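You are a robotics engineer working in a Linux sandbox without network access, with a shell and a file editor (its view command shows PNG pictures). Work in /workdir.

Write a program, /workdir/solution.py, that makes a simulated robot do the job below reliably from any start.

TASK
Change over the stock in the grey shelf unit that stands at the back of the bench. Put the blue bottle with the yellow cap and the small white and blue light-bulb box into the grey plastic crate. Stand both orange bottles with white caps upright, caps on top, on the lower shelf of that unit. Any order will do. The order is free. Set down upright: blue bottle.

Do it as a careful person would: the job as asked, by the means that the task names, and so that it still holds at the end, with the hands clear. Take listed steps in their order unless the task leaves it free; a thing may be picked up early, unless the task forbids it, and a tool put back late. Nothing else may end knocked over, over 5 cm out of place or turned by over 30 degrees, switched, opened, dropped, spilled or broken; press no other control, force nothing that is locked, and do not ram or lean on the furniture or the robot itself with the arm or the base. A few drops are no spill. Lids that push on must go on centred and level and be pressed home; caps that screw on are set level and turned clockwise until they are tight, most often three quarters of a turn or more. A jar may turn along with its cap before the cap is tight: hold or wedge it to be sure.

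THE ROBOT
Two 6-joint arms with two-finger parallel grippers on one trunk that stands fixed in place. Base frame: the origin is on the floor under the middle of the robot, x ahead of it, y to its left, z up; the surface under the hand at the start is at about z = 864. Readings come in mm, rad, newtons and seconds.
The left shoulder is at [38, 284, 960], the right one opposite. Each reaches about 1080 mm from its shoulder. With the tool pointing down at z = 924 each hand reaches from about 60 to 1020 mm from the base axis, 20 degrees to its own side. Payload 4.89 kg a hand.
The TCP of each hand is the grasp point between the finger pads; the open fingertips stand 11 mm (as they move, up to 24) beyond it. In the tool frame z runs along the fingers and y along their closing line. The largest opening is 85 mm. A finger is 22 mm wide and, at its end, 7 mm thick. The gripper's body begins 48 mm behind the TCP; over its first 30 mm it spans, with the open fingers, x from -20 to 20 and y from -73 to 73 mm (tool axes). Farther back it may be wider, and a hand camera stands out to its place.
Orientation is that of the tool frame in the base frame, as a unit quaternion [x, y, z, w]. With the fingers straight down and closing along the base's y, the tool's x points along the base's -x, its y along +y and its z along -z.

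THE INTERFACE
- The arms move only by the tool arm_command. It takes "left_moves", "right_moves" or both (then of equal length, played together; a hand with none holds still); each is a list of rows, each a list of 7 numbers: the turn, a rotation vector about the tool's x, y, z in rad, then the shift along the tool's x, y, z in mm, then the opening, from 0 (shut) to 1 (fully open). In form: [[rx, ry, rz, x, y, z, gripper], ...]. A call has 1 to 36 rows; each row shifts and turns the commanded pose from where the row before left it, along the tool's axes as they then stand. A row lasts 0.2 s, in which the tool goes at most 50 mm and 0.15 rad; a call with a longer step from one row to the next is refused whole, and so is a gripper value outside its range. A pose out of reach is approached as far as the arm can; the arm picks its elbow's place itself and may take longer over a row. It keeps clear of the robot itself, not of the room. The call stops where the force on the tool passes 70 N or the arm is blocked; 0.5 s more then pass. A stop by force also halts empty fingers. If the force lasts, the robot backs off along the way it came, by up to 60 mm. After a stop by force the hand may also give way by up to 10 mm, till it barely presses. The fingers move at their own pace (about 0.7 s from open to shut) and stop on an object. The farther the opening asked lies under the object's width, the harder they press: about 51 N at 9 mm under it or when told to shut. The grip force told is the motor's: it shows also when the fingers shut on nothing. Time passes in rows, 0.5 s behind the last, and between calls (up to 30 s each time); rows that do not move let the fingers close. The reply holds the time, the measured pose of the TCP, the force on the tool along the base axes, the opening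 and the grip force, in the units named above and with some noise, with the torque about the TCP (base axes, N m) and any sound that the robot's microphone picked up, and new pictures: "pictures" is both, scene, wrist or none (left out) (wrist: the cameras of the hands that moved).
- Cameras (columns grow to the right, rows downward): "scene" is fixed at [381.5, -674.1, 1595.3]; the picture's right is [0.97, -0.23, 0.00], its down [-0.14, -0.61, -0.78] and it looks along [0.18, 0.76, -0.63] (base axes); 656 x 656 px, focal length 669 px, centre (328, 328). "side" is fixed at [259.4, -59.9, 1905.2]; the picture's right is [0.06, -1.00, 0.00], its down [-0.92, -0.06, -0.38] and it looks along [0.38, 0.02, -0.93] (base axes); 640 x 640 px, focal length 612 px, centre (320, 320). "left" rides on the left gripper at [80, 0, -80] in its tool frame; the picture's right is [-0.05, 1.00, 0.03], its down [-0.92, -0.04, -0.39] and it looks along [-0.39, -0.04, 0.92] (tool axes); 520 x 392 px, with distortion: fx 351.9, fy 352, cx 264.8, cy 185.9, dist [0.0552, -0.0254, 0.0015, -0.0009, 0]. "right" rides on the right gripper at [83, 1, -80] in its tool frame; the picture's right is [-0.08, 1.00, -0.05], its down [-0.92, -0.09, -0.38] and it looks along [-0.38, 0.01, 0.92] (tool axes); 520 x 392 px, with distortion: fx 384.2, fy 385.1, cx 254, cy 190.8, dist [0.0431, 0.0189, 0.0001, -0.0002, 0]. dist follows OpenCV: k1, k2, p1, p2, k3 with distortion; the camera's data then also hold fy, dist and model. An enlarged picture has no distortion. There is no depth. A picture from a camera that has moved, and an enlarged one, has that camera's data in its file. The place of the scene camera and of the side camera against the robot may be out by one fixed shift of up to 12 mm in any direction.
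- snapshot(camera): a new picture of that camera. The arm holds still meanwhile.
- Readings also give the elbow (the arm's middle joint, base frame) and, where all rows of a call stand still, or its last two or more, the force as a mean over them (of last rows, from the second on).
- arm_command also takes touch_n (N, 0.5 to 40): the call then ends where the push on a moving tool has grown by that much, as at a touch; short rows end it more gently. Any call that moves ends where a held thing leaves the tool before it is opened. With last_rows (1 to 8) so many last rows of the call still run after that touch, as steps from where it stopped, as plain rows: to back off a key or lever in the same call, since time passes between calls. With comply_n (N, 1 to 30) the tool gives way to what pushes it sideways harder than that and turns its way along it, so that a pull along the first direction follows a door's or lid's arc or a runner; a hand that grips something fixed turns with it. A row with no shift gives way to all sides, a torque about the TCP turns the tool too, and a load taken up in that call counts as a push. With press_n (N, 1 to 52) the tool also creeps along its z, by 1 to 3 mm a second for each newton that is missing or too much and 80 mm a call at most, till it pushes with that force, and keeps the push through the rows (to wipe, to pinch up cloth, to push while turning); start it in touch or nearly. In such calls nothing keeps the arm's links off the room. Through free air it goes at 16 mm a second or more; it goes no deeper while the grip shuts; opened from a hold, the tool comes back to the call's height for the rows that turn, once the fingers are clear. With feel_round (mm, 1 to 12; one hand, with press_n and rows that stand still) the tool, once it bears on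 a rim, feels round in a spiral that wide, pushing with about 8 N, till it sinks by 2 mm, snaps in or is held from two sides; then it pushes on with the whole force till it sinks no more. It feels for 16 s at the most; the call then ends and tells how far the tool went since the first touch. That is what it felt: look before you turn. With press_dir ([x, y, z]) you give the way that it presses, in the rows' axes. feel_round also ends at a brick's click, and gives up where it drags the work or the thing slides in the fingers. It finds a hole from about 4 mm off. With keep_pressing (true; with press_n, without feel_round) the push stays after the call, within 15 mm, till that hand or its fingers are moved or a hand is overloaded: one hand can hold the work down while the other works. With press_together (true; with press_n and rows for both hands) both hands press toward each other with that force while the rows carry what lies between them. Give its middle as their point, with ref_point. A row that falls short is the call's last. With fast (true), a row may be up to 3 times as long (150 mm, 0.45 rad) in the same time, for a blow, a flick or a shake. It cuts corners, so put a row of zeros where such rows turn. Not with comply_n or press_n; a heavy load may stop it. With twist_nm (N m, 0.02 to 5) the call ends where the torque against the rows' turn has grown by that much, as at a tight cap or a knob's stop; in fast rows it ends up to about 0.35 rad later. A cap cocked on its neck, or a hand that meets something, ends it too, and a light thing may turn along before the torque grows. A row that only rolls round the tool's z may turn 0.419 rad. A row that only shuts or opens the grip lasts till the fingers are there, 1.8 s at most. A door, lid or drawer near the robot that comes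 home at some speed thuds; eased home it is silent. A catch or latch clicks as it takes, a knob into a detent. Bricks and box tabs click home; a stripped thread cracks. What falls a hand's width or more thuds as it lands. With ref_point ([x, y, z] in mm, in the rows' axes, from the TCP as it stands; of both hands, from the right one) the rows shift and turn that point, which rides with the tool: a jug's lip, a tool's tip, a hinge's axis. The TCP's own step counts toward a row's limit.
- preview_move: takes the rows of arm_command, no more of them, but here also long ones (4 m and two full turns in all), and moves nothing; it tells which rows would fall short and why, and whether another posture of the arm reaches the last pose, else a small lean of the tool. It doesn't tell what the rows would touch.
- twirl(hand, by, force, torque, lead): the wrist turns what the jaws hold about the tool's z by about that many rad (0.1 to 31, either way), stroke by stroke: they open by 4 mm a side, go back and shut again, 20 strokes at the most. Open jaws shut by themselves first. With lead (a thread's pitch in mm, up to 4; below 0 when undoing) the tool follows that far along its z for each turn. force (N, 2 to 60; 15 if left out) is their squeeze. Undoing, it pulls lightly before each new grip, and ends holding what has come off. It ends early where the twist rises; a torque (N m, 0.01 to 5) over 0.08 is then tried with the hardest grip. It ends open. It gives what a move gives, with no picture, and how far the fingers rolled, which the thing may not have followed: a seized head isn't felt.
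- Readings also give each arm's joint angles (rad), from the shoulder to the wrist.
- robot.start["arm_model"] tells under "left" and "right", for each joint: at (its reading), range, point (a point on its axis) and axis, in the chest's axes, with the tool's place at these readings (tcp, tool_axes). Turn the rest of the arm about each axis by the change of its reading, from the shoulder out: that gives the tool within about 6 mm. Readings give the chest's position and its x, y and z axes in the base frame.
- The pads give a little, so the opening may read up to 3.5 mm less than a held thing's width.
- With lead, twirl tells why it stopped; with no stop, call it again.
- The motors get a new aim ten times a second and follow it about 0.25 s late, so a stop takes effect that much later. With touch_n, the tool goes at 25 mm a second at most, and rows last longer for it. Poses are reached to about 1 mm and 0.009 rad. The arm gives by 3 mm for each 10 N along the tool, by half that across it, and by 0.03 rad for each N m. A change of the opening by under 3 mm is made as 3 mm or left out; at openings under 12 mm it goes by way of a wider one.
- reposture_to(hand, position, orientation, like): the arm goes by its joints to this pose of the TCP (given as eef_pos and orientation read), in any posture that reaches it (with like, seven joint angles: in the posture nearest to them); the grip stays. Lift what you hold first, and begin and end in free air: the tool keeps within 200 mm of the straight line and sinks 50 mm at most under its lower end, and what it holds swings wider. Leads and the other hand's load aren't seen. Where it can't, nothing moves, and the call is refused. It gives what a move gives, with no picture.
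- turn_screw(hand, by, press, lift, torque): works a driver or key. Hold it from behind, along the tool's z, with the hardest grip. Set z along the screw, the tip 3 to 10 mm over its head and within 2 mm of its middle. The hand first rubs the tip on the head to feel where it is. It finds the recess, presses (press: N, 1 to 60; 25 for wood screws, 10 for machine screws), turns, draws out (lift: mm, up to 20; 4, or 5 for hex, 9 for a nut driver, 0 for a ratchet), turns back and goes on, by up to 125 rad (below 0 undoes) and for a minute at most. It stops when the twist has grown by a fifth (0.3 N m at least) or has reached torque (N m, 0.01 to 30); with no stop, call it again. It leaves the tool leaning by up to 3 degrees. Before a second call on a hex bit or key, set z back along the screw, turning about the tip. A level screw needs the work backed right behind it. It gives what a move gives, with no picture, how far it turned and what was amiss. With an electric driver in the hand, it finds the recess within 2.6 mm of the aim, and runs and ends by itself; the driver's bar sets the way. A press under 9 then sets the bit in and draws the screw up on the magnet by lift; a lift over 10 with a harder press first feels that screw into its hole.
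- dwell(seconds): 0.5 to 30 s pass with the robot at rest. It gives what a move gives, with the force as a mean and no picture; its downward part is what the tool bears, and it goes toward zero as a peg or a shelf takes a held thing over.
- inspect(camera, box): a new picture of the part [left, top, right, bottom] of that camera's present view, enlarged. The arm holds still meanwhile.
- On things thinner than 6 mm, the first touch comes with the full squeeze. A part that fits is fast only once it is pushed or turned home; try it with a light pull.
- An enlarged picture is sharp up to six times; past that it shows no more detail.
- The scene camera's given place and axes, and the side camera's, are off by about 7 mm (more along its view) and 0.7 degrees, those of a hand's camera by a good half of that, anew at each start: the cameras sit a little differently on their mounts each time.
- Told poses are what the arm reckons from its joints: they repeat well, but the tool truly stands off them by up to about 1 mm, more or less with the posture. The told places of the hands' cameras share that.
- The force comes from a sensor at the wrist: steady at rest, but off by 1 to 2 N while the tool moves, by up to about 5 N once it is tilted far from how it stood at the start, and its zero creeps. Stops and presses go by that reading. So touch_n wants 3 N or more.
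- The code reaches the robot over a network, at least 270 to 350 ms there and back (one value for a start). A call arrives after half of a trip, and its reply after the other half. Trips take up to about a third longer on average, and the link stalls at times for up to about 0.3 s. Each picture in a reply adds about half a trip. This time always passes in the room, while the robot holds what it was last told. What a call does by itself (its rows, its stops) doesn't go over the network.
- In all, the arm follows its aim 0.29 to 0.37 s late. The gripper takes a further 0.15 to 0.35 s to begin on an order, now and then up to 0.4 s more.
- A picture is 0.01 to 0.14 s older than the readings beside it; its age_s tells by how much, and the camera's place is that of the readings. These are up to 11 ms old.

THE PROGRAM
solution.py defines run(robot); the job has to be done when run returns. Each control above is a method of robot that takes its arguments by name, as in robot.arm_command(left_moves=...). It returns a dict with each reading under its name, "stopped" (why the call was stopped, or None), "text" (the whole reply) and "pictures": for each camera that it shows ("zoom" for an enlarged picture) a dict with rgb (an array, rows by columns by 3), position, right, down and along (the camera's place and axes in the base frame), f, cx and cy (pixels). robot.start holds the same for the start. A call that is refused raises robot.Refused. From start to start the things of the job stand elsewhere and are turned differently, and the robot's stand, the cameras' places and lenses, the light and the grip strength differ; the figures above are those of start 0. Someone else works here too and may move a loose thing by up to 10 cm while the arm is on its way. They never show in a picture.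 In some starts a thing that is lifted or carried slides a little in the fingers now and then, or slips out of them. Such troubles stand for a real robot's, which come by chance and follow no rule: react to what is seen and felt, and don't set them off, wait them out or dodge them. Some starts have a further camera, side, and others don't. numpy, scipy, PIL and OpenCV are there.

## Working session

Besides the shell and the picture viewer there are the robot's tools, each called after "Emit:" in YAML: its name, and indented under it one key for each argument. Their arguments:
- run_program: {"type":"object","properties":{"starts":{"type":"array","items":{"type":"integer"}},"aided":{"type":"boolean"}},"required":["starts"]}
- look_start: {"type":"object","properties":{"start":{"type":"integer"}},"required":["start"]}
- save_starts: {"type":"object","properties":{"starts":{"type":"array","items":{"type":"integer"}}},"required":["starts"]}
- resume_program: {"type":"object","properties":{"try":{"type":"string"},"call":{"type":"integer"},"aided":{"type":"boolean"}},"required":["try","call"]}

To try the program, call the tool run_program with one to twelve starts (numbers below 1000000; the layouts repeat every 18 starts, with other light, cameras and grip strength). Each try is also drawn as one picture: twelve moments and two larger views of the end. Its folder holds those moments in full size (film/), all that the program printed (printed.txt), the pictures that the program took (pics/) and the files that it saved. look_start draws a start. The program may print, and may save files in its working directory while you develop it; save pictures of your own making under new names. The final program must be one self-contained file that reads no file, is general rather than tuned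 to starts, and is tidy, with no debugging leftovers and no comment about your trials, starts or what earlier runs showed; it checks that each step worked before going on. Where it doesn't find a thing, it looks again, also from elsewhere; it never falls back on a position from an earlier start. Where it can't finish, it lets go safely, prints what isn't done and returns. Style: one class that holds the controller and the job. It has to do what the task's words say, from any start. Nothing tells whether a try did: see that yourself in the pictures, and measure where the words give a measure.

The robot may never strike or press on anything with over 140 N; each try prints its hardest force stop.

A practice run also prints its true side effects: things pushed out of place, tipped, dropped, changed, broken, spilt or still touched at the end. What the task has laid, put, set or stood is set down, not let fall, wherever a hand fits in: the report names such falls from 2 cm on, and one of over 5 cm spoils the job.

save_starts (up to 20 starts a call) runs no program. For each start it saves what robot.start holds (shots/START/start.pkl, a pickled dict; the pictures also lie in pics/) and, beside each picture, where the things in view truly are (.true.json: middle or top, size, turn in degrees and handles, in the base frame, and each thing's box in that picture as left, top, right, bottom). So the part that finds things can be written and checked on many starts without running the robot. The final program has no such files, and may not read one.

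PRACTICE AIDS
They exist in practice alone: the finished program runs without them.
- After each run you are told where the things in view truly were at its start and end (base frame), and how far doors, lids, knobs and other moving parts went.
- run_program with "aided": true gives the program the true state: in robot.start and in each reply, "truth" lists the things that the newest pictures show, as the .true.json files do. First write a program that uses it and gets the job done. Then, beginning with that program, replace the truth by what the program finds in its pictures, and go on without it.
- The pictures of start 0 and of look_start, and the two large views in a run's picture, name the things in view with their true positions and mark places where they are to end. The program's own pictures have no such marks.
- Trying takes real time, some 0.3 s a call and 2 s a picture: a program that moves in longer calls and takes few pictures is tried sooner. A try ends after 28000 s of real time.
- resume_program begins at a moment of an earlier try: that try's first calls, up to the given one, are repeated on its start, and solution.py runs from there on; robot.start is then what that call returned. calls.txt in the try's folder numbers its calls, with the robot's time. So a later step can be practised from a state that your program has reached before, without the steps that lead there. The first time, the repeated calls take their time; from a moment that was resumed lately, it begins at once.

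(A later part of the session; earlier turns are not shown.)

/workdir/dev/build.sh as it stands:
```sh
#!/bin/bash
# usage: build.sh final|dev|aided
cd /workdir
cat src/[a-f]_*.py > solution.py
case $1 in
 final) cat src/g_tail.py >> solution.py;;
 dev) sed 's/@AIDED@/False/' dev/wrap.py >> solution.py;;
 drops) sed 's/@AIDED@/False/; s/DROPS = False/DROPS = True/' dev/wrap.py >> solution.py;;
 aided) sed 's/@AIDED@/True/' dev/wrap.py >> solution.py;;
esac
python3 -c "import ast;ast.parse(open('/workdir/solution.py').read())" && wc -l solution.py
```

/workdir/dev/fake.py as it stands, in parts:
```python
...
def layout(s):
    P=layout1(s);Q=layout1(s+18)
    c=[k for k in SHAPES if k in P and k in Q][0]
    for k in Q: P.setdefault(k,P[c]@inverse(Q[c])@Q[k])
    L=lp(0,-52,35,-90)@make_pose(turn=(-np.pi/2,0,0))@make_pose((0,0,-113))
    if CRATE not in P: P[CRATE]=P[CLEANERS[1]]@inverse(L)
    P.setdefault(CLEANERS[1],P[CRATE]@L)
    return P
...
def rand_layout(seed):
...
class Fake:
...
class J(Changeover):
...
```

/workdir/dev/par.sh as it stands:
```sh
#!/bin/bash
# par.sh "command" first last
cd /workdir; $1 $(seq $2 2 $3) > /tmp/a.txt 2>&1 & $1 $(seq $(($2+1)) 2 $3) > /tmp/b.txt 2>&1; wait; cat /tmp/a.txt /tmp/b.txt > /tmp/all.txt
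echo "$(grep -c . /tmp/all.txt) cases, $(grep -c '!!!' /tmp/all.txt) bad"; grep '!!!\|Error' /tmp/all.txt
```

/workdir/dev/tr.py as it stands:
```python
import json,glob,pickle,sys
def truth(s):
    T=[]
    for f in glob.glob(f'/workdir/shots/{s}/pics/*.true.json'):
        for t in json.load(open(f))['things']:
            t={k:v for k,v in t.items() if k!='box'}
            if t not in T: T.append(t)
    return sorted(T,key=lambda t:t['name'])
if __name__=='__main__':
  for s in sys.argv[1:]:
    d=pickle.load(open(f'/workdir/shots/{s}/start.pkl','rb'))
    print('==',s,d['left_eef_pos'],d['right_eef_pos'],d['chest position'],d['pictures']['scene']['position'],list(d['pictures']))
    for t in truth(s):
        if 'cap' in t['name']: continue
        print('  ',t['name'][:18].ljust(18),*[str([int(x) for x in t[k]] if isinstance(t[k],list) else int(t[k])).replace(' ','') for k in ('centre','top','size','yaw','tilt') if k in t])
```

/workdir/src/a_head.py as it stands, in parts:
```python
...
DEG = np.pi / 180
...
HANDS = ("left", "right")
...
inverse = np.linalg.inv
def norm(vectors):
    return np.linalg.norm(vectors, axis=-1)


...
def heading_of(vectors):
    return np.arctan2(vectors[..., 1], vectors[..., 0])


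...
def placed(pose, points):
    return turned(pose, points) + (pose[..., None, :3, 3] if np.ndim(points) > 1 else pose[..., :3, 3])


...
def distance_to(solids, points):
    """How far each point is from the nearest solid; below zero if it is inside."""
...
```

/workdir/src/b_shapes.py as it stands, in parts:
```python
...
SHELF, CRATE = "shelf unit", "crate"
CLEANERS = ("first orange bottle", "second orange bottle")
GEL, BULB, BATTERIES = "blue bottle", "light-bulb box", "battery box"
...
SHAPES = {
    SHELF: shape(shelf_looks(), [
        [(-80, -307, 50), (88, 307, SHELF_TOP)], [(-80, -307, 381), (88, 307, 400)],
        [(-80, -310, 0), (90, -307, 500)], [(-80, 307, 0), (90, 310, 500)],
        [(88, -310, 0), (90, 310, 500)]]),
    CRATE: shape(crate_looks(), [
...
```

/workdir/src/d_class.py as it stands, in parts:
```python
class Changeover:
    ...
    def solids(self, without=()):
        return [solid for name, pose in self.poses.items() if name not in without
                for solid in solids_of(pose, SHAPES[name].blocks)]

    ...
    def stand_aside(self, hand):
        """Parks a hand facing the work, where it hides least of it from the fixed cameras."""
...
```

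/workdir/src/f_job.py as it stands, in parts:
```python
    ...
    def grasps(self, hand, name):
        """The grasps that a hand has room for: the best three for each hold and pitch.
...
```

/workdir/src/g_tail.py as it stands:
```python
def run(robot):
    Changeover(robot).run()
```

```bash
cd /workdir && export OMP_NUM_THREADS=1 OPENBLAS_NUM_THREADS=1; cat > /tmp/f3.py <<'E'
import sys;sys.path.insert(0,'/workdir/dev')
from fake import *
for n in [106,126,137,*range(18)]:
    P=layout(n) if n<100 else rand_layout(n);s=f'{n} sh{P[SHELF][:2,3].round()}'
    for k in (GEL,BULB,CRATE):
        L=inverse(P[SHELF])@P[k];s+=f' {k[:4]}{L[:2,3].round().astype(int)} {heading_of(L[:3,0])/DEG%(90 if k==BULB else 180):.0f}'
    print(s)
E
python3 /tmp/f3.py; dev/build.sh dev
```

```text
106 sh[861. 195.] blue[-29  59] 20 ligh[  10 -247] 81 crat[-303 -100] 117
126 sh[1024. -100.] blue[ 49 115] 45 ligh[  22 -237] 37 crat[-449 -111] 114
137 sh[888. 117.] blue[ -1 131] 82 ligh[  22 -258] 3 crat[-371   96] 143
0 sh[864. 125.] blue[22  2] 148 ligh[ -30 -167] 70 crat[-379  -19] 13
1 sh[973. 130.] blue[-15   1] 158 ligh[ -43 -106] 14 crat[-420  142] 122
2 sh[939.  34.] blue[ 58 193] 92 ligh[-31 -94] 57 crat[-328  -29] 30
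3 sh[926. -39.] blue[-49 234] 134 ligh[40 15] 12 crat[-301  113] 14
4 sh[907. 240.] blue[ -4 241] 7 ligh[  -1 -112] 45 crat[-303   79] 15
5 sh[907. 122.] blue[ 44 151] 175 ligh[-20  -3] 26 crat[-430   35] 143
6 sh[908.  50.] blue[ 49 140] 143 ligh[ 7 -6] 85 crat[-297   38] 169
7 sh[935. 162.] blue[-48  60] 12 ligh[ 37 -48] 38 crat[-316 -142] 94
8 sh[1022. -113.] blue[ 31 -19] 146 ligh[ -20 -267] 68 crat[-413  162] 70
9 sh[969. 179.] blue[ -8 -21] 45 ligh[  13 -154] 66 crat[-395    5] 138
10 sh[981. 103.] blue[  5 128] 18 ligh[-7 22] 78 crat[-323    1] 172
11 sh[966. 211.] blue[  6 199] 170 ligh[-20 -99] 39 crat[-317   62] 139
12 sh[643. 992.] blue[ 60 -28] 76 ligh[  -9 -175] 43 crat[-306   -3] 150
13 sh[968.  95.] blue[-46  79] 5 ligh[ -4 -82] 77 crat[-427  -51] 34
14 sh[967. 123.] blue[-12  -1] 3 ligh[   1 -232] 42 crat[-469   45] 82
15 sh[950. -27.] blue[-34 189] 132 ligh[-20  -2] 44 crat[-330   98] 140
16 sh[851. 225.] blue[4 1] 142 ligh[  38 -137] 76 crat[-409   67] 147
17 sh[946.  47.] blue[-18 127] 37 ligh[-42 -49] 63 crat[-440  -35] 25
1487 solution.py
```

Emit:
run_program:
  starts: [713,716,27,2035,2007,2036]
  aided: true

```text
start 713: the program ran to its end; ended at 529 s after 291 calls; force stops 0; side effects: none; picture: runs/034_start713/film.png
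truly, at the start (base frame, mm): bathroom cleaner bottle middle [673.0, 277.0, 903.0], turned 56.0 degrees; lower display shelf top [966.0, 211.0, 938.0], turned -83.0 degrees; boxed bulb middle [958.0, 110.0, 995.0], turned 46.0 degrees; tote top [644.0, 234.0, 880.0], turned 146.0 degrees; toilet gel bottle middle [948.0, 409.0, 1032.0], turned 177.0 degrees; bathroom cleaner bottle middle [540.0, -227.0, 981.0], turned -21.0 degrees; bathroom cleaner cap middle [540.0, -227.0, 1082.0], turned -21.0 degrees; bathroom cleaner cap middle [589.0, 334.0, 903.0], turned 56.0 degrees; grey tote middle [644.0, 234.0, 923.0], turned 146.0 degrees; toilet gel cap middle [948.0, 409.0, 1133.0], turned 177.0 degrees
truly, at the end (base frame, mm): bathroom cleaner bottle middle [966.0, 170.0, 1051.0], turned -19.0 degrees; lower display shelf top [966.0, 211.0, 938.0], turned -83.0 degrees; boxed bulb middle [666.0, 132.0, 937.0]; tote top [644.0, 234.0, 880.0], turned 146.0 degrees; toilet gel bottle middle [520.0, 233.0, 974.0], turned -166.0 degrees; bathroom cleaner bottle middle [990.0, -29.0, 1051.0], turned -27.0 degrees; toilet gel cap middle [520.0, 233.0, 1075.0], turned -166.0 degrees; battery box middle [563.0, -456.0, 888.0], turned -83.0 degrees
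truly, parts that move: print key slides from 0 (shut) to 2 (open) mm: -0 at the start, -0 to -0 on the way, -0 at the end; clear key slides from 0 (shut) to 2 (open) mm: -0 at the start, -0 to -0 on the way, -0 at the end; labeller roll lid turns from 0 (shut) to 105 (open) degrees: -0 at the start, -0 to -0 on the way, -0 at the end; left bench drawer slides from 0 (shut) to 330 (open) mm: 0 at the start, 0 to 0 on the way, 0 at the end
#34 g13 secon l z150 m-19
   set down #68 (3) dz -8.9 dF [ 0.8 -0.8  6.1]
#82 g22 blue  l z184 m-23
#132 g31 light l z85 m-26
#180 g40 first l z215 m-27
   g44 #204 moved first o* [-0.2  0.1 -1. ] tilt 19.5 yaw -8
carry: there is no place for the first orange bottle as it is held
carry: there is no place for the first orange bottle as it is held
#243 g51 first l z150 m-9
The stock is changed over.
calls 291 robot 527 real 1233 cpu 159

start 716: the program ran to its end; ended at 509 s after 244 calls; force stops 0; side effects: none; picture: runs/034_start716/film.png
truly, at the start (base frame, mm): bathroom cleaner bottle middle [446.0, 175.0, 898.0], turned 172.0 degrees; lower display shelf top [967.0, 122.0, 934.0], turned -90.0 degrees; boxed bulb middle [968.0, -110.0, 991.0], turned -138.0 degrees; tote top [498.0, 168.0, 876.0], turned -98.0 degrees; toilet gel bottle middle [955.0, 122.0, 1028.0], turned 3.0 degrees; bathroom cleaner bottle middle [645.0, -144.0, 977.0], turned 151.0 degrees; bathroom cleaner cap middle [645.0, -144.0, 1078.0], turned 151.0 degrees; grey tote middle [498.0, 168.0, 919.0], turned -98.0 degrees; battery box middle [484.0, -268.0, 884.0], turned -90.0 degrees; bathroom cleaner cap middle [432.0, 75.0, 898.0], turned 172.0 degrees; print key middle [797.0, -326.0, 966.0], slid to -0.0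 (shut 0.0, open 2.0); clear key middle [797.0, -381.0, 966.0], slid to -0.0 (shut 0.0, open 2.0)
truly, at the end (base frame, mm): bathroom cleaner bottle middle [942.0, 322.0, 1047.0], turned -98.0 degrees; lower display shelf top [967.0, 122.0, 934.0], turned -90.0 degrees; boxed bulb middle [521.0, 90.0, 933.0]; tote top [498.0, 168.0, 876.0], turned -98.0 degrees; toilet gel bottle middle [546.0, 262.0, 970.0], turned -12.0 degrees; bathroom cleaner bottle middle [960.0, -37.0, 1047.0], turned 136.0 degrees; toilet gel cap middle [546.0, 262.0, 1071.0], turned -12.0 degrees
truly, parts that move: print key slides from 0 (shut) to 2 (open) mm: -0 at the start, -0 to -0 on the way, -0 at the end; clear key slides from 0 (shut) to 2 (open) mm: -0 at the start, -0 to -0 on the way, -0 at the end; labeller roll lid turns from 0 (shut) to 105 (open) degrees: -0 at the start, -0 to -0 on the way, -0 at the end; left bench drawer slides from 0 (shut) to 330 (open) mm: 0 at the start, 0 to 0 on the way, 0 at the end; order carton front flap turns from -90 (shut) to 60 (open) degrees: 6 at the start, 6 to 6 on the way, 6 at the end
#36 g13 secon l z215 m-16
   g14 missing {'light-bulb box'}
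   g22 missing set()
#88 g22 light l z85 m-9
   g23 #93 moved light-b [19.5 77.  -1.5] tilt 0.1 yaw -2
pick: the light-bulb box is not where it was
#99 g24 light l z85 m-13
#142 g32 blue  l z184 m-9
#192 g41 first r z215 m-8
The stock is changed over.
calls 244 robot 507 real 1126 cpu 190

start 27: the program ran to its end; ended at 466 s after 235 calls; force stops 0; side effects: none; picture: runs/034_start27/film.png
truly, at the start (base frame, mm): bathroom cleaner bottle middle [541.0, 123.0, 896.0], turned -129.0 degrees; lower display shelf top [969.0, 179.0, 932.0], turned -87.0 degrees; boxed bulb middle [990.0, 26.0, 989.0], turned -111.0 degrees; tote top [574.0, 163.0, 874.0], turned -39.0 degrees; toilet gel bottle middle [962.0, 158.0, 1026.0], turned 48.0 degrees; bathroom cleaner bottle middle [614.0, -182.0, 975.0], turned 82.0 degrees; bathroom cleaner cap middle [614.0, -182.0, 1076.0], turned 82.0 degrees; battery box middle [515.0, -324.0, 882.0], turned -87.0 degrees; grey tote middle [574.0, 163.0, 917.0], turned -39.0 degrees; print key middle [827.0, -280.0, 964.0], slid to -0.0 (shut 0.0, open 2.0); bathroom cleaner cap middle [620.0, 59.0, 896.0], turned -129.0 degrees; clear key middle [830.0, -335.0, 964.0], slid to -0.0 (shut 0.0, open 2.0)
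truly, at the end (base frame, mm): bathroom cleaner bottle middle [921.0, 377.0, 1045.0], turned -103.0 degrees; lower display shelf top [969.0, 179.0, 932.0], turned -87.0 degrees; boxed bulb middle [652.0, 143.0, 931.0]; tote top [574.0, 163.0, 874.0], turned -39.0 degrees; toilet gel bottle middle [492.0, 178.0, 968.0], turned -57.0 degrees; bathroom cleaner bottle middle [974.0, -3.0, 1045.0], turned 80.0 degrees; kitchen scale tare button middle [652.0, -755.0, 881.0], slid to -0.0 (shut 0.0, open 2.0); kitchen scale middle [735.0, -695.0, 871.0], turned -87.0 degrees; battery box middle [515.0, -324.0, 882.0], turned -87.0 degrees
truly, parts that move: print key slides from 0 (shut) to 2 (open) mm: -0 at the start, -0 to -0 on the way, -0 at the end; clear key slides from 0 (shut) to 2 (open) mm: -0 at the start, -0 to -0 on the way, -0 at the end; labeller roll lid turns from 0 (shut) to 105 (open) degrees: -0 at the start, -0 to -0 on the way, -0 at the end; left bench drawer slides from 0 (shut) to 330 (open) mm: 0 at the start, 0 to 0 on the way, 0 at the end; kitchen scale tare button slides from 0 (shut) to 2 (open) mm: -0 at the start, -0 to -0 on the way, -0 at the end
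#34 g13 secon l z215 m-16
   g21 #81 ERROR second  [5.5 0.4 2.1] tilt 4.8 yaw 3
   g22 #86 ERROR second  [ 5.3 -0.6  0.3] tilt 4.5 yaw 4
#86 g22 light l z85 m-15
   g23 #91 ERROR second  [ 5.3 -0.6  0.3] tilt 4.5 yaw 4
   g24 #95 ERROR second  [ 5.3 -0.6  0.3] tilt 4.5 yaw 4
   g25 #99 ERROR second  [ 5.3 -0.6  0.3] tilt 4.5 yaw 4
   g26 #107 ERROR second  [ 5.3 -0.6  0.3] tilt 4.5 yaw 4
#134 g31 blue  l z184 m-11
#185 g40 first r z215 m-8
The stock is changed over.
calls 235 robot 463 real 1041 cpu 137

start 2035: the program ran to its end; ended at 428 s after 237 calls; force stops 0; side effects: none; picture: runs/034_start2035/film.png
truly, at the start (base frame, mm): bathroom cleaner bottle middle [499.0, 226.0, 889.0], turned -139.0 degrees; lower display shelf top [973.0, 130.0, 925.0], turned -86.0 degrees; boxed bulb middle [938.0, 21.0, 982.0], turned 108.0 degrees; tote top [535.0, 247.0, 867.0], turned -51.0 degrees; toilet gel bottle middle [958.0, 130.0, 1019.0], turned -18.0 degrees; bathroom cleaner bottle middle [594.0, 25.0, 968.0], turned 24.0 degrees; bathroom cleaner cap middle [594.0, 25.0, 1069.0], turned 24.0 degrees; grey tote middle [535.0, 247.0, 910.0], turned -51.0 degrees; battery box middle [517.0, -225.0, 875.0], turned -86.0 degrees; bathroom cleaner cap middle [566.0, 149.0, 889.0], turned -139.0 degrees; print key middle [840.0, -331.0, 956.0], slid to -0.0 (shut 0.0, open 2.0); clear key middle [844.0, -386.0, 956.0], slid to -0.0 (shut 0.0, open 2.0)
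truly, at the end (base frame, mm): bathroom cleaner bottle middle [934.0, 325.0, 1038.0], turned -101.0 degrees; lower display shelf top [973.0, 130.0, 925.0], turned -86.0 degrees; boxed bulb middle [593.0, 230.0, 924.0]; tote top [535.0, 247.0, 867.0], turned -51.0 degrees; toilet gel bottle middle [498.0, 346.0, 961.0], turned 27.0 degrees; bathroom cleaner bottle middle [975.0, 9.0, 1038.0], turned -3.0 degrees; toilet gel cap middle [498.0, 346.0, 1062.0], turned 27.0 degrees; hand soap box middle [740.0, 861.0, 1340.0], turned -134.0 degrees
truly, parts that move: print key slides from 0 (shut) to 2 (open) mm: -0 at the start, -0 to -0 on the way, -0 at the end; clear key slides from 0 (shut) to 2 (open) mm: -0 at the start, -0 to -0 on the way, -0 at the end; labeller roll lid turns from 0 (shut) to 105 (open) degrees: -0 at the start, -0 to -0 on the way, -0 at the end; left bench drawer slides from 0 (shut) to 330 (open) mm: 0 at the start, 0 to 0 on the way, 0 at the end; order carton front flap turns from -90 (shut) to 60 (open) degrees: 6 at the start, 6 to 6 on the way, 6 at the end
#35 g13 secon l z215 m-14
#87 g22 light r z85 m-9
#135 g31 blue  l z184 m-11
#185 g40 first r z215 m-8
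The stock is changed over.
calls 237 robot 426 real 970 cpu 122

start 2007: the program ran to its end; ended at 436 s after 240 calls; force stops 0; side effects: none; picture: runs/034_start2007/film.png
truly, at the start (base frame, mm): bathroom cleaner bottle middle [541.0, 123.0, 896.0], turned -129.0 degrees; lower display shelf top [969.0, 179.0, 932.0], turned -87.0 degrees; boxed bulb middle [990.0, 26.0, 989.0], turned -111.0 degrees; tote top [574.0, 163.0, 874.0], turned -39.0 degrees; toilet gel bottle middle [962.0, 158.0, 1026.0], turned 48.0 degrees; bathroom cleaner bottle middle [614.0, -182.0, 975.0], turned 82.0 degrees; bathroom cleaner cap middle [614.0, -182.0, 1076.0], turned 82.0 degrees; battery box middle [515.0, -324.0, 882.0], turned -87.0 degrees; bathroom cleaner cap middle [620.0, 59.0, 896.0], turned -129.0 degrees; grey tote middle [574.0, 163.0, 917.0], turned -39.0 degrees
truly, at the end (base frame, mm): bathroom cleaner bottle middle [933.0, 380.0, 1045.0], turned -101.0 degrees; lower display shelf top [969.0, 179.0, 932.0], turned -87.0 degrees; boxed bulb middle [654.0, 142.0, 931.0]; tote top [574.0, 164.0, 874.0], turned -39.0 degrees; toilet gel bottle middle [472.0, 162.0, 968.0], turned -49.0 degrees; bathroom cleaner bottle middle [973.0, 0.0, 1045.0], turned 81.0 degrees; kitchen scale middle [735.0, -695.0, 871.0], turned -87.0 degrees; battery box middle [515.0, -324.0, 882.0], turned -87.0 degrees
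truly, parts that move: print key slides from 0 (shut) to 2 (open) mm: -0 at the start, -0 to -0 on the way, -0 at the end; clear key slides from 0 (shut) to 2 (open) mm: -0 at the start, -0 to -0 on the way, -0 at the end; labeller roll lid turns from 0 (shut) to 105 (open) degrees: -0 at the start, -0 to -0 on the way, -0 at the end; left bench drawer slides from 0 (shut) to 330 (open) mm: 0 at the start, 0 to 0 on the way, 0 at the end
#34 g13 secon l z215 m-15
   g17 #57 moved second * [ 1.7 -0.5 -0.8] tilt 13.6 yaw -5
#86 g22 light l z85 m-14
   w 56.8 N 3.3
   set down #121 (4) dz -13.3 dF [-0.3 -0.3  3.2]
#135 g31 blue  l z184 m-11
#190 g41 first r z215 m-8
The stock is changed over.
calls 240 robot 433 real 979 cpu 126

start 2036: the program ran to its end; ended at 445 s after 234 calls; force stops 0; side effects: none; picture: runs/034_start2036/film.png
truly, at the start (base frame, mm): bathroom cleaner bottle middle [635.0, -30.0, 896.0], turned -62.0 degrees; lower display shelf top [939.0, 34.0, 932.0], turned -92.0 degrees; boxed bulb middle [905.0, -59.0, 989.0], turned -125.0 degrees; tote top [610.0, 16.0, 874.0], turned 28.0 degrees; toilet gel bottle middle [1004.0, 225.0, 1026.0], turned 90.0 degrees; bathroom cleaner bottle middle [337.0, -9.0, 975.0], turned 2.0 degrees; bathroom cleaner cap middle [337.0, -9.0, 1076.0], turned 2.0 degrees; battery box middle [447.0, -269.0, 882.0], turned -92.0 degrees; grey tote middle [610.0, 16.0, 917.0], turned 28.0 degrees; print key middle [756.0, -409.0, 963.0], slid to -0.0 (shut 0.0, open 2.0); bathroom cleaner cap middle [724.0, 18.0, 896.0], turned -62.0 degrees; clear key middle [754.0, -464.0, 963.0], slid to -0.0 (shut 0.0, open 2.0)
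truly, at the end (base frame, mm): bathroom cleaner bottle middle [914.0, -5.0, 1045.0], turned -98.0 degrees; lower display shelf top [939.0, 34.0, 932.0], turned -92.0 degrees; boxed bulb middle [664.0, 125.0, 931.0]; tote top [610.0, 16.0, 874.0], turned 28.0 degrees; toilet gel bottle middle [562.0, -50.0, 968.0], turned 45.0 degrees; bathroom cleaner bottle middle [906.0, -204.0, 1045.0], turned -2.0 degrees; clear key middle [754.0, -464.0, 963.0], slid to -0.0 (shut 0.0, open 2.0); print key middle [756.0, -409.0, 963.0], slid to -0.0 (shut 0.0, open 2.0); price labeller middle [801.0, -501.0, 969.0], turned -92.0 degrees; labeller roll lid middle [841.0, -442.0, 967.0], turned to -0.0 degrees (shut 0.0, open 105.0); kitchen scale middle [577.0, -859.0, 871.0], turned -102.0 degrees
truly, parts that move: print key slides from 0 (shut) to 2 (open) mm: -0 at the start, -0 to -0 on the way, -0 at the end; clear key slides from 0 (shut) to 2 (open) mm: -0 at the start, -0 to -0 on the way, -0 at the end; labeller roll lid turns from 0 (shut) to 105 (open) degrees: -0 at the start, -0 to -0 on the way, -0 at the end; left bench drawer slides from 0 (shut) to 330 (open) mm: 0 at the start, 0 to 0 on the way, 0 at the end
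#35 g13 secon l z215 m-21
#82 g21 light l z85 m-24
#131 g30 first l z215 m-23
#184 g39 blue  l z184 m-13
The stock is changed over.
calls 234 robot 443 real 973 cpu 141
```

```bash
cd /workdir && dev/build.sh final && for f in $(grep -l "moved light-b \[" runs/0[1-3]*/printed.txt); do echo "$(echo $f | sed 's/.*start//; s#/.*##') $(grep -h "moved light-b \[" $f | head -1 | sed 's/.*light-b//')"; done | awk '{print $1%18, $0}' | sort -n | uniq -w7 | cut -c1-70
cat > /tmp/mv.py <<'E'
import os
os.environ['OMP_NUM_THREADS']=os.environ['OPENBLAS_NUM_THREADS']='1'
import sys;sys.path.insert(0,'/workdir/dev')
from fake import *
for n in map(int,sys.argv[1:]):
    F=Fake(n);j=F.job=J(F);P=layout(n);j.surveyed=True;j.missing=set();j.poses=dict(P)
    for h in HANDS: j.stand_aside(h)
    L=inverse(P[SHELF])@P[BULB];out=[];tot=bad=0
    for x in range(-50,51,20):
        row=''
        for y in np.arange(-100,101,20)+L[1,3]:
            Q=L.copy();Q[:2,3]=x,y;j.poses[BULB]=P[SHELF]@Q
            pts=placed(j.poses[BULB],SHAPES[BULB].outline[:,:3]);pts[:,2]=j.poses[BULB][2,3]+40
            if norm(Q[:2,3]-L[:2,3])>101 or distance_to(j.solids([BULB]),pts).min()<2: row+=' ';continue
            g=[g for h in HANDS for g in j.grasps(h,BULB)];c='.'
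            if not g:
                c='o';keep={k:j.poses.pop(k) for k in (GEL,*CLEANERS)};g=[g for h in HANDS for g in j.grasps(h,BULB)];j.poses.update(keep)
            row+=c if g else '#';tot+=1;bad+=not g
        out.append(row)
    print('!!!'*bool(bad),n,'y0 %.0f'%L[1,3],f'{bad}/{tot}','|'.join(out),flush=True)
E
time dev/par.sh "python3 /tmp/mv.py" 0 17
```

```text
1372 solution.py
0 198  [ 53.5 -71.3   0.2] tilt 0.2 yaw -2
3 309  [-18.8  43.9  -0.5] tilt 0.1 yaw -5
4 202  [-33.1  45.8   0.3] tilt 0.2 yaw -1
7 403  [-17.6  -4.4  -0.6] tilt 0.3 yaw 3
8 512  [55.5 24.2  0.3] tilt 0.1 yaw 2
9 405  [ 32.9 -41.4  -0.6] tilt 0.1 yaw 9
9 513  [-42.3  39.5   0.7] tilt 0.1 yaw 7
10 406  [-41.9  16.8 -21.4] tilt 26.7 yaw 14
11 713  [18.4 55.5 -0.6] tilt 1.0 yaw -3
13 301  [  2.3 -69.5   0.3] tilt 0.3 yaw -3
14 716  [  57.2 -389.1   27.4] tilt 89.9 yaw 22
16 304  [-12.5  11.6  -0. ] tilt 0.0 yaw -1
16 628  [-12.2 -93.5  -1.3] tilt 0.1 yaw 6
18 cases, 1 bad
!!! 8 y0 -267 2/24       .... |#     .....|#     .....|      .... |      .... |           
real	1m37.760s
user	3m1.022s
sys	0m3.563s
```

Emit:
run_program:
  starts: [900,901,902,903,904,905,906,907,908,909,910,911]

```text
start 900: the program ran to its end; ended at 418 s after 235 calls; force stops 0; side effects: none; picture: runs/035_start900/film.png
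truly, at the start (base frame, mm): bathroom cleaner bottle middle [502.0, 36.0, 899.0], turned -74.0 degrees; lower display shelf top [864.0, 125.0, 934.0], turned -87.0 degrees; boxed bulb middle [843.0, -43.0, 992.0], turned -17.0 degrees; tote top [487.0, 86.0, 876.0], turned 16.0 degrees; toilet gel bottle middle [886.0, 128.0, 1028.0], turned 151.0 degrees; bathroom cleaner bottle middle [479.0, -321.0, 977.0], turned -89.0 degrees; bathroom cleaner cap middle [479.0, -321.0, 1079.0], turned -89.0 degrees; grey tote middle [487.0, 86.0, 919.0], turned 16.0 degrees; bathroom cleaner cap middle [599.0, 64.0, 899.0], turned -74.0 degrees; battery box middle [362.0, -328.0, 884.0], turned -87.0 degrees; print key middle [718.0, -332.0, 966.0], slid to -0.0 (shut 0.0, open 2.0)
truly, at the end (base frame, mm): bathroom cleaner bottle middle [834.0, 324.0, 1047.0], turned -99.0 degrees; lower display shelf top [864.0, 125.0, 934.0], turned -87.0 degrees; boxed bulb middle [567.0, 73.0, 934.0]; tote top [487.0, 86.0, 876.0], turned 16.0 degrees; toilet gel bottle middle [383.0, 91.0, 970.0], turned 121.0 degrees; bathroom cleaner bottle middle [862.0, 64.0, 1047.0], turned -152.0 degrees; clear key middle [721.0, -387.0, 966.0], slid to -0.0 (shut 0.0, open 2.0); price labeller middle [771.0, -420.0, 972.0], turned -87.0 degrees; print key middle [718.0, -332.0, 966.0], slid to -0.0 (shut 0.0, open 2.0); labeller roll lid middle [806.0, -358.0, 970.0], turned to -0.0 degrees (shut 0.0, open 105.0)
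truly, parts that move: print key slides from 0 (shut) to 2 (open) mm: -0 at the start, -0 to -0 on the way, -0 at the end; kitchen scale tare button slides from 0 (shut) to 2 (open) mm: -0 at the start, -0 to -0 on the way, -0 at the end; clear key slides from 0 (shut) to 2 (open) mm: -0 at the start, -0 to -0 on the way, -0 at the end; labeller roll lid turns from 0 (shut) to 105 (open) degrees: -0 at the start, -0 to -0 on the way, -0 at the end
The stock is changed over.

start 901: the program ran to its end; ended at 439 s after 235 calls; force stops 0; side effects: none; picture: runs/035_start901/film.png
truly, at the start (base frame, mm): bathroom cleaner bottle middle [504.0, 242.0, 889.0], turned -131.0 degrees; boxed bulb middle [938.0, 21.0, 982.0], turned 108.0 degrees; tote top [535.0, 272.0, 867.0], turned -44.0 degrees; toilet gel bottle middle [958.0, 130.0, 1019.0], turned -18.0 degrees; bathroom cleaner bottle middle [594.0, 25.0, 968.0], turned 24.0 degrees; battery box middle [517.0, -225.0, 875.0], turned -86.0 degrees; grey tote middle [535.0, 272.0, 910.0], turned -44.0 degrees; bathroom cleaner cap middle [594.0, 25.0, 1069.0], turned 24.0 degrees; bathroom cleaner cap middle [581.0, 176.0, 889.0], turned -131.0 degrees; print key middle [840.0, -331.0, 956.0], slid to -0.0 (shut 0.0, open 2.0); clear key middle [844.0, -386.0, 956.0], slid to -0.0 (shut 0.0, open 2.0)
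truly, at the end (base frame, mm): bathroom cleaner bottle middle [955.0, 308.0, 1038.0], turned -107.0 degrees; lower display shelf top [973.0, 130.0, 925.0], turned -86.0 degrees; boxed bulb middle [613.0, 244.0, 924.0]; tote top [535.0, 272.0, 867.0], turned -44.0 degrees; toilet gel bottle middle [431.0, 273.0, 961.0], turned -18.0 degrees; bathroom cleaner bottle middle [978.0, 9.0, 1038.0], turned 9.0 degrees; toilet gel cap middle [431.0, 273.0, 1062.0], turned -18.0 degrees; hand soap box middle [740.0, 861.0, 1340.0], turned -134.0 degrees
truly, parts that move: print key slides from 0 (shut) to 2 (open) mm: -0 at the start, -0 to -0 on the way, -0 at the end; clear key slides from 0 (shut) to 2 (open) mm: -0 at the start, -0 to -0 on the way, -0 at the end; labeller roll lid turns from 0 (shut) to 105 (open) degrees: -0 at the start, -0 to -0 on the way, -0 at the end; left bench drawer slides from 0 (shut) to 330 (open) mm: 0 at the start, 0 to 0 on the way, 0 at the end
The stock is changed over.

start 902: the program ran to its end; ended at 479 s after 250 calls; force stops 0; side effects: none; picture: runs/035_start902/film.png
truly, at the start (base frame, mm): bathroom cleaner bottle middle [635.0, -30.0, 896.0], turned -62.0 degrees; lower display shelf top [939.0, 34.0, 932.0], turned -92.0 degrees; boxed bulb middle [905.0, -59.0, 989.0], turned -125.0 degrees; tote top [610.0, 16.0, 874.0], turned 28.0 degrees; toilet gel bottle middle [1004.0, 225.0, 1026.0], turned 90.0 degrees; bathroom cleaner bottle middle [337.0, -9.0, 975.0], turned 2.0 degrees; bathroom cleaner cap middle [337.0, -9.0, 1076.0], turned 2.0 degrees; grey tote middle [610.0, 16.0, 917.0], turned 28.0 degrees; bathroom cleaner cap middle [724.0, 18.0, 896.0], turned -62.0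 degrees; battery box middle [447.0, -269.0, 882.0], turned -92.0 degrees
truly, at the end (base frame, mm): bathroom cleaner bottle middle [908.0, 55.0, 1045.0], turned -85.0 degrees; lower display shelf top [939.0, 34.0, 932.0], turned -92.0 degrees; boxed bulb middle [561.0, -51.0, 931.0]; tote top [610.0, 16.0, 874.0], turned 28.0 degrees; toilet gel bottle middle [643.0, 114.0, 968.0], turned 30.0 degrees; bathroom cleaner bottle middle [905.0, -204.0, 1045.0], turned 2.0 degrees; hand soap box middle [753.0, 796.0, 1347.0], turned -89.0 degrees; clear key middle [754.0, -464.0, 963.0], slid to -0.0 (shut 0.0, open 2.0); white basket middle [795.0, 859.0, 1357.0], turned -93.0 degrees; print key middle [756.0, -409.0, 963.0], slid to -0.0 (shut 0.0, open 2.0); price labeller middle [801.0, -501.0, 969.0], turned -92.0 degrees; labeller roll lid middle [841.0, -442.0, 967.0], turned to -0.0 degrees (shut 0.0, open 105.0)
truly, parts that move: print key slides from 0 (shut) to 2 (open) mm: -0 at the start, -0 to -0 on the way, -0 at the end; clear key slides from 0 (shut) to 2 (open) mm: -0 at the start, -0 to -0 on the way, -0 at the end; labeller roll lid turns from 0 (shut) to 105 (open) degrees: -0 at the start, -0 to -0 on the way, -0 at the end; left bench drawer slides from 0 (shut) to 330 (open) mm: 0 at the start, 0 to 0 on the way, 0 at the end
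pick: the light-bulb box is not where it was
carry: stopped in row 7 (left hand): the held thing left the tool; the commanded pose is now the measured one
The stock is changed over.

start 903: the program ran to its end; ended at 425 s after 237 calls; force stops 0; side effects: none; picture: runs/035_start903/film.png
truly, at the start (base frame, mm): bathroom cleaner bottle middle [642.0, 39.0, 888.0], turned -79.0 degrees; lower display shelf top [926.0, -39.0, 924.0], turned -93.0 degrees; boxed bulb middle [967.0, -26.0, 981.0], turned -81.0 degrees; tote top [631.0, 90.0, 865.0], turned 11.0 degrees; toilet gel bottle middle [889.0, 197.0, 1017.0], turned 131.0 degrees; bathroom cleaner bottle middle [405.0, -485.0, 966.0], turned 49.0 degrees; bathroom cleaner cap middle [405.0, -485.0, 1068.0], turned 49.0 degrees
truly, at the end (base frame, mm): bathroom cleaner bottle middle [887.0, -222.0, 1036.0], turned -102.0 degrees; lower display shelf top [926.0, -39.0, 924.0], turned -93.0 degrees; boxed bulb middle [705.0, 105.0, 923.0]; tote top [631.0, 90.0, 866.0], turned 11.0 degrees; toilet gel bottle middle [543.0, 35.0, 959.0], turned 101.0 degrees; bathroom cleaner bottle middle [924.0, -20.0, 1037.0], turned 26.0 degrees
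truly, parts that move: print key slides from 0 (shut) to 2 (open) mm: -0 at the start, -0 to -0 on the way, -0 at the end; clear key slides from 0 (shut) to 2 (open) mm: -0 at the start, -0 to -0 on the way, -0 at the end; labeller roll lid turns from 0 (shut) to 105 (open) degrees: -0 at the start, -0 to -0 on the way, -0 at the end; left bench drawer slides from 0 (shut) to 330 (open) mm: 0 at the start, 0 to 0 on the way, 0 at the end
The stock is changed over.

start 904: the program ran to its end; ended at 434 s after 229 calls; force stops 0; side effects: none; picture: runs/035_start904/film.png
truly, at the start (base frame, mm): bathroom cleaner bottle middle [615.0, 238.0, 900.0], turned -69.0 degrees; lower display shelf top [907.0, 240.0, 936.0], turned -84.0 degrees; boxed bulb middle [918.0, 129.0, 993.0], turned -129.0 degrees; tote top [597.0, 287.0, 878.0], turned 21.0 degrees; toilet gel bottle middle [878.0, 479.0, 1030.0], turned -167.0 degrees; bathroom cleaner bottle middle [517.0, -222.0, 979.0], turned -115.0 degrees; bathroom cleaner cap middle [517.0, -222.0, 1080.0], turned -115.0 degrees; grey tote middle [597.0, 287.0, 921.0], turned 21.0 degrees; battery box middle [431.0, -245.0, 886.0], turned -84.0 degrees; toilet gel cap middle [878.0, 479.0, 1131.0], turned -167.0 degrees; bathroom cleaner cap middle [710.0, 274.0, 900.0], turned -69.0 degrees
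truly, at the end (base frame, mm): bathroom cleaner bottle middle [871.0, 298.0, 1049.0], turned -86.0 degrees; lower display shelf top [907.0, 240.0, 936.0], turned -84.0 degrees; boxed bulb middle [666.0, 312.0, 935.0]; tote top [596.0, 287.0, 878.0], turned 21.0 degrees; toilet gel bottle middle [517.0, 218.0, 972.0], turned 151.0 degrees; bathroom cleaner bottle middle [925.0, 40.0, 1049.0], turned -100.0 degrees; toilet gel cap middle [517.0, 218.0, 1073.0], turned 151.0 degrees; kitchen scale middle [722.0, -646.0, 875.0], turned -84.0 degrees
truly, parts that move: kitchen scale tare button slides from 0 (shut) to 2 (open) mm: -0 at the start, -0 to -0 on the way, -0 at the end; print key slides from 0 (shut) to 2 (open) mm: -0 at the start, -0 to -0 on the way, -0 at the end; clear key slides from 0 (shut) to 2 (open) mm: -0 at the start, -0 to -0 on the way, -0 at the end; labeller roll lid turns from 0 (shut) to 105 (open) degrees: -0 at the start, -0 to -0 on the way, -0 at the end; left bench drawer slides from 0 (shut) to 330 (open) mm: 0 at the start, 0 to 0 on the way, 0 at the end
The stock is changed over.

start 905: the program ran to its end; ended at 472 s after 250 calls; force stops 0; side effects: none; picture: runs/035_start905/film.png
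truly, at the start (base frame, mm): bathroom cleaner bottle middle [506.0, 184.0, 903.0], turned 55.0 degrees; lower display shelf top [907.0, 122.0, 938.0], turned -88.0 degrees; boxed bulb middle [887.0, 118.0, 995.0], turned -62.0 degrees; tote top [476.0, 142.0, 880.0], turned 145.0 degrees; toilet gel bottle middle [946.0, 274.0, 1032.0], turned 177.0 degrees; bathroom cleaner bottle middle [342.0, -541.0, 981.0], turned -121.0 degrees; bathroom cleaner cap middle [422.0, 242.0, 903.0], turned 55.0 degrees; bathroom cleaner cap middle [342.0, -541.0, 1082.0], turned -121.0 degrees; grey tote middle [476.0, 142.0, 923.0], turned 145.0 degrees; print key middle [753.0, -332.0, 970.0], slid to -0.0 (shut 0.0, open 2.0); clear key middle [755.0, -387.0, 970.0], slid to -0.0 (shut 0.0, open 2.0); battery box middle [444.0, -504.0, 888.0], turned -88.0 degrees; labeller roll lid middle [841.0, -360.0, 974.0], turned to -0.0 degrees (shut 0.0, open 105.0); price labeller middle [804.0, -421.0, 975.0], turned -88.0 degrees
truly, at the end (base frame, mm): bathroom cleaner bottle middle [892.0, -98.0, 1051.0], turned -101.0 degrees; lower display shelf top [907.0, 122.0, 938.0], turned -88.0 degrees; boxed bulb middle [557.0, 127.0, 937.0]; tote top [476.0, 142.0, 880.0], turned 145.0 degrees; toilet gel bottle middle [372.0, 164.0, 974.0], turned 58.0 degrees; bathroom cleaner bottle middle [902.0, 121.0, 1051.0], turned -153.0 degrees; hand soap box middle [686.0, 871.0, 1353.0], turned -122.0 degrees; hand soap box middle [673.0, 934.0, 1353.0], turned -88.0 degrees
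truly, parts that move: print key slides from 0 (shut) to 2 (open) mm: -0 at the start, -0 to -0 on the way, -0 at the end; clear key slides from 0 (shut) to 2 (open) mm: -0 at the start, -0 to -0 on the way, -0 at the end; labeller roll lid turns from 0 (shut) to 105 (open) degrees: -0 at the start, -0 to -0 on the way, -0 at the end; kitchen scale tare button slides from 0 (shut) to 2 (open) mm: -0 at the start, -0 to -0 on the way, -0 at the end; left bench drawer slides from 0 (shut) to 330 (open) mm: 0 at the start, 0 to 0 on the way, 0 at the end; right bench drawer slides from 0 (shut) to 330 (open) mm: 0 at the start, 0 to 0 on the way, 0 at the end
pick: the light-bulb box is not where it was
The stock is changed over.

start 906: the program ran to its end; ended at 434 s after 231 calls; force stops 0; side effects: none; picture: runs/035_start906/film.png
truly, at the start (base frame, mm): bathroom cleaner bottle middle [601.0, 37.0, 888.0], turned -101.0 degrees; lower display shelf top [908.0, 50.0, 923.0], turned -90.0 degrees; boxed bulb middle [915.0, 44.0, 981.0], turned -5.0 degrees; tote top [611.0, 88.0, 865.0], turned -11.0 degrees; toilet gel bottle middle [957.0, 190.0, 1017.0], turned -37.0 degrees; bathroom cleaner bottle middle [604.0, -198.0, 966.0], turned 104.0 degrees; bathroom cleaner cap middle [604.0, -198.0, 1068.0], turned 104.0 degrees; battery box middle [432.0, -432.0, 873.0], turned -90.0 degrees
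truly, at the end (base frame, mm): bathroom cleaner bottle middle [888.0, -147.0, 1036.0], turned -114.0 degrees; lower display shelf top [908.0, 50.0, 923.0], turned -90.0 degrees; boxed bulb middle [685.0, 71.0, 923.0]; tote top [611.0, 88.0, 865.0], turned -11.0 degrees; toilet gel bottle middle [507.0, 73.0, 959.0], turned -67.0 degrees; bathroom cleaner bottle middle [884.0, 71.0, 1036.0], turned 104.0 degrees; clear key middle [746.0, -456.0, 955.0], slid to -0.0 (shut 0.0, open 2.0); print key middle [746.0, -401.0, 955.0], slid to -0.0 (shut 0.0, open 2.0); battery box middle [432.0, -432.0, 873.0], turned -90.0 degrees; hand soap box middle [732.0, 814.0, 1338.0], turned -76.0 degrees; price labeller middle [795.0, -491.0, 961.0], turned -90.0 degrees; hand soap box middle [691.0, 866.0, 1338.0], turned -90.0 degrees; white basket middle [727.0, 867.0, 1348.0], turned -91.0 degrees; labeller roll lid middle [833.0, -431.0, 959.0], turned to -0.0 degrees (shut 0.0, open 105.0)
truly, parts that move: clear key slides from 0 (shut) to 2 (open) mm: -0 at the start, -0 to -0 on the way, -0 at the end; print key slides from 0 (shut) to 2 (open) mm: -0 at the start, -0 to -0 on the way, -0 at the end; labeller roll lid turns from 0 (shut) to 105 (open) degrees: -0 at the start, -0 to -0 on the way, -0 at the end; left bench drawer slides from 0 (shut) to 330 (open) mm: 0 at the start, 0 to 0 on the way, 0 at the end
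The stock is changed over.

start 907: the program ran to its end; ended at 431 s after 237 calls; force stops 0; side effects: none; picture: runs/035_start907/film.png
truly, at the start (base frame, mm): bathroom cleaner bottle middle [562.0, 30.0, 888.0], turned -178.0 degrees; lower display shelf top [935.0, 163.0, 924.0], turned -92.0 degrees; boxed bulb middle [970.0, 114.0, 981.0], turned -144.0 degrees; tote top [614.0, 31.0, 866.0], turned -88.0 degrees; toilet gel bottle middle [889.0, 224.0, 1018.0], turned 10.0 degrees; bathroom cleaner bottle middle [467.0, -233.0, 967.0], turned -107.0 degrees; bathroom cleaner cap middle [467.0, -233.0, 1068.0], turned -107.0 degrees; toilet gel cap middle [889.0, 224.0, 1118.0], turned 10.0 degrees; grey tote middle [614.0, 31.0, 909.0], turned -88.0 degrees; bathroom cleaner cap middle [565.0, -72.0, 888.0], turned -178.0 degrees
truly, at the end (base frame, mm): bathroom cleaner bottle middle [908.0, -84.0, 1037.0], turned -130.0 degrees; lower display shelf top [935.0, 163.0, 924.0], turned -92.0 degrees; boxed bulb middle [613.0, 105.0, 923.0]; tote top [614.0, 31.0, 866.0], turned -88.0 degrees; toilet gel bottle middle [651.0, -67.0, 960.0], turned -5.0 degrees; bathroom cleaner bottle middle [910.0, 142.0, 1037.0], turned -107.0 degrees; kitchen scale middle [646.0, -648.0, 863.0], turned -77.0 degrees
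truly, parts that move: kitchen scale tare button slides from 0 (shut) to 2 (open) mm: -0 at the start, -0 to -0 on the way, -0 at the end; print key slides from 0 (shut) to 2 (open) mm: -0 at the start, -0 to -0 on the way, -0 at the end; clear key slides from 0 (shut) to 2 (open) mm: -0 at the start, -0 to -0 on the way, -0 at the end; labeller roll lid turns from 0 (shut) to 105 (open) degrees: -0 at the start, -0 to -0 on the way, -0 at the end; left bench drawer slides from 0 (shut) to 330 (open) mm: 0 at the start, 0 to 0 on the way, 0 at the end
The stock is changed over.

start 908: the program ran to its end; ended at 450 s after 244 calls; force stops 0; side effects: none; picture: runs/035_start908/film.png
truly, at the start (base frame, mm): bathroom cleaner bottle middle [586.0, 121.0, 885.0], turned 153.0 degrees; lower display shelf top [1022.0, -113.0, 920.0], turned -97.0 degrees; boxed bulb middle [970.0, -376.0, 978.0], turned -29.0 degrees; tote top [632.0, 98.0, 862.0], turned -117.0 degrees; toilet gel bottle middle [1050.0, -136.0, 1014.0], turned 139.0 degrees; bathroom cleaner bottle middle [513.0, -264.0, 963.0], turned -169.0 degrees; bathroom cleaner cap middle [513.0, -264.0, 1065.0], turned -169.0 degrees; bathroom cleaner cap middle [540.0, 31.0, 885.0], turned 153.0 degrees; grey tote middle [632.0, 98.0, 905.0], turned -117.0 degrees; battery box middle [590.0, -494.0, 870.0], turned -97.0 degrees
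truly, at the end (base frame, mm): bathroom cleaner bottle middle [1024.0, 88.0, 1033.0], turned -101.0 degrees; lower display shelf top [1022.0, -113.0, 920.0], turned -97.0 degrees; boxed bulb middle [634.0, 200.0, 920.0]; tote top [632.0, 97.0, 862.0], turned -117.0 degrees; toilet gel bottle middle [631.0, 16.0, 956.0], turned 126.0 degrees; bathroom cleaner bottle middle [993.0, -169.0, 1033.0], turned -154.0 degrees; battery box middle [590.0, -494.0, 870.0], turned -97.0 degrees; clear key middle [798.0, -595.0, 952.0], slid to -0.0 (shut 0.0, open 2.0); print key middle [804.0, -540.0, 952.0], slid to -0.0 (shut 0.0, open 2.0); price labeller middle [842.0, -635.0, 958.0], turned -97.0 degrees; labeller roll lid middle [887.0, -580.0, 956.0], turned to -0.0 degrees (shut 0.0, open 105.0)
truly, parts that move: print key slides from 0 (shut) to 2 (open) mm: -0 at the start, -0 to -0 on the way, -0 at the end; clear key slides from 0 (shut) to 2 (open) mm: -0 at the start, -0 to -0 on the way, -0 at the end; labeller roll lid turns from 0 (shut) to 105 (open) degrees: -0 at the start, -0 to -0 on the way, -0 at the end; left bench drawer slides from 0 (shut) to 330 (open) mm: 0 at the start, 0 to 0 on the way, 0 at the end
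carry: there is no place for the light-bulb box as it is held
carry: there is no place for the light-bulb box as it is held
carry: there is no place for the light-bulb box as it is held
The stock is changed over.

start 909: the program ran to its end; ended at 468 s after 241 calls; force stops 0; side effects: none; picture: runs/035_start909/film.png
truly, at the start (base frame, mm): bathroom cleaner bottle middle [541.0, 123.0, 896.0], turned -129.0 degrees; lower display shelf top [969.0, 179.0, 932.0], turned -87.0 degrees; boxed bulb middle [990.0, 26.0, 989.0], turned -111.0 degrees; tote top [574.0, 163.0, 874.0], turned -39.0 degrees; toilet gel bottle middle [962.0, 158.0, 1026.0], turned 48.0 degrees; bathroom cleaner bottle middle [614.0, -182.0, 975.0], turned 82.0 degrees; bathroom cleaner cap middle [614.0, -182.0, 1076.0], turned 82.0 degrees; grey tote middle [574.0, 163.0, 917.0], turned -39.0 degrees; bathroom cleaner cap middle [620.0, 59.0, 896.0], turned -129.0 degrees
truly, at the end (base frame, mm): bathroom cleaner bottle middle [930.0, 377.0, 1045.0], turned -101.0 degrees; lower display shelf top [969.0, 179.0, 932.0], turned -87.0 degrees; boxed bulb middle [652.0, 142.0, 931.0]; tote top [574.0, 164.0, 874.0], turned -39.0 degrees; toilet gel bottle middle [473.0, 198.0, 968.0], turned 49.0 degrees; bathroom cleaner bottle middle [972.0, 57.0, 1045.0], turned 95.0 degrees; kitchen scale tare button middle [652.0, -755.0, 881.0], slid to -0.0 (shut 0.0, open 2.0); kitchen scale middle [735.0, -695.0, 871.0], turned -87.0 degrees; battery box middle [515.0, -324.0, 882.0], turned -87.0 degrees
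truly, parts that move: print key slides from 0 (shut) to 2 (open) mm: -0 at the start, -0 to -0 on the way, -0 at the end; clear key slides from 0 (shut) to 2 (open) mm: -0 at the start, -0 to -0 on the way, -0 at the end; labeller roll lid turns from 0 (shut) to 105 (open) degrees: -0 at the start, -0 to -0 on the way, -0 at the end; left bench drawer slides from 0 (shut) to 330 (open) mm: 0 at the start, 0 to 0 on the way, 0 at the end; kitchen scale tare button slides from 0 (shut) to 2 (open) mm: -0 at the start, -0 to -0 on the way, -0 at the end
The stock is changed over.

start 910: the program ran to its end; ended at 456 s after 242 calls; force stops 0; side effects: none; picture: runs/035_start910/film.png
truly, at the start (base frame, mm): bathroom cleaner bottle middle [649.0, 64.0, 888.0], turned -100.0 degrees; lower display shelf top [981.0, 103.0, 923.0], turned -92.0 degrees; boxed bulb middle [975.0, 125.0, 981.0], turned -104.0 degrees; tote top [658.0, 115.0, 865.0], turned -10.0 degrees; toilet gel bottle middle [991.0, 231.0, 1017.0], turned -164.0 degrees; bathroom cleaner bottle middle [629.0, -211.0, 966.0], turned -82.0 degrees; bathroom cleaner cap middle [629.0, -211.0, 1068.0], turned -82.0 degrees; grey tote middle [658.0, 115.0, 908.0], turned -10.0 degrees
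truly, at the end (base frame, mm): bathroom cleaner bottle middle [947.0, -75.0, 1036.0], turned -132.0 degrees; lower display shelf top [981.0, 103.0, 923.0], turned -92.0 degrees; boxed bulb middle [731.0, 102.0, 923.0]; tote top [658.0, 115.0, 865.0], turned -10.0 degrees; toilet gel bottle middle [553.0, 98.0, 959.0], turned 76.0 degrees; bathroom cleaner bottle middle [958.0, 124.0, 1036.0], turned -138.0 degrees; kitchen scale middle [672.0, -747.0, 862.0], turned -92.0 degrees; clear key middle [798.0, -396.0, 955.0], slid to -0.0 (shut 0.0, open 2.0)
truly, parts that move: print key slides from 0 (shut) to 2 (open) mm: -0 at the start, -0 to -0 on the way, -0 at the end; clear key slides from 0 (shut) to 2 (open) mm: -0 at the start, -0 to -0 on the way, -0 at the end; labeller roll lid turns from 0 (shut) to 105 (open) degrees: -0 at the start, -0 to -0 on the way, -0 at the end; left bench drawer slides from 0 (shut) to 330 (open) mm: 0 at the start, 0 to 0 on the way, 0 at the end
pick: the light-bulb box is not where it was
The stock is changed over.

start 911: the program ran to its end; ended at 432 s after 234 calls; force stops 0; side effects: none; picture: runs/035_start911/film.png
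truly, at the start (base frame, mm): bathroom cleaner bottle middle [673.0, 277.0, 903.0], turned 56.0 degrees; lower display shelf top [966.0, 211.0, 938.0], turned -83.0 degrees; boxed bulb middle [958.0, 109.0, 995.0], turned 46.0 degrees; tote top [644.0, 234.0, 880.0], turned 146.0 degrees; toilet gel bottle middle [948.0, 408.0, 1032.0], turned 177.0 degrees; bathroom cleaner bottle middle [540.0, -227.0, 981.0], turned -21.0 degrees; bathroom cleaner cap middle [540.0, -227.0, 1082.0], turned -21.0 degrees; bathroom cleaner cap middle [589.0, 334.0, 903.0], turned 56.0 degrees; grey tote middle [644.0, 234.0, 923.0], turned 146.0 degrees
truly, at the end (base frame, mm): bathroom cleaner bottle middle [929.0, 327.0, 1051.0], turned -86.0 degrees; lower display shelf top [966.0, 211.0, 938.0], turned -83.0 degrees; boxed bulb middle [707.0, 190.0, 937.0]; tote top [644.0, 234.0, 880.0], turned 146.0 degrees; toilet gel bottle middle [521.0, 231.0, 974.0], turned -168.0 degrees; bathroom cleaner bottle middle [990.0, -27.0, 1051.0], turned -30.0 degrees; toilet gel cap middle [521.0, 231.0, 1075.0], turned -168.0 degrees; battery box middle [562.0, -456.0, 888.0], turned -83.0 degrees; hand soap box middle [640.0, 917.0, 1353.0], turned -84.0 degrees
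truly, parts that move: print key slides from 0 (shut) to 2 (open) mm: -0 at the start, -0 to -0 on the way, -0 at the end; clear key slides from 0 (shut) to 2 (open) mm: -0 at the start, -0 to -0 on the way, -0 at the end; labeller roll lid turns from 0 (shut) to 105 (open) degrees: -0 at the start, -0 to -0 on the way, -0 at the end; left bench drawer slides from 0 (shut) to 330 (open) mm: 0 at the start, 0 to 0 on the way, 0 at the end
The stock is changed over.
```

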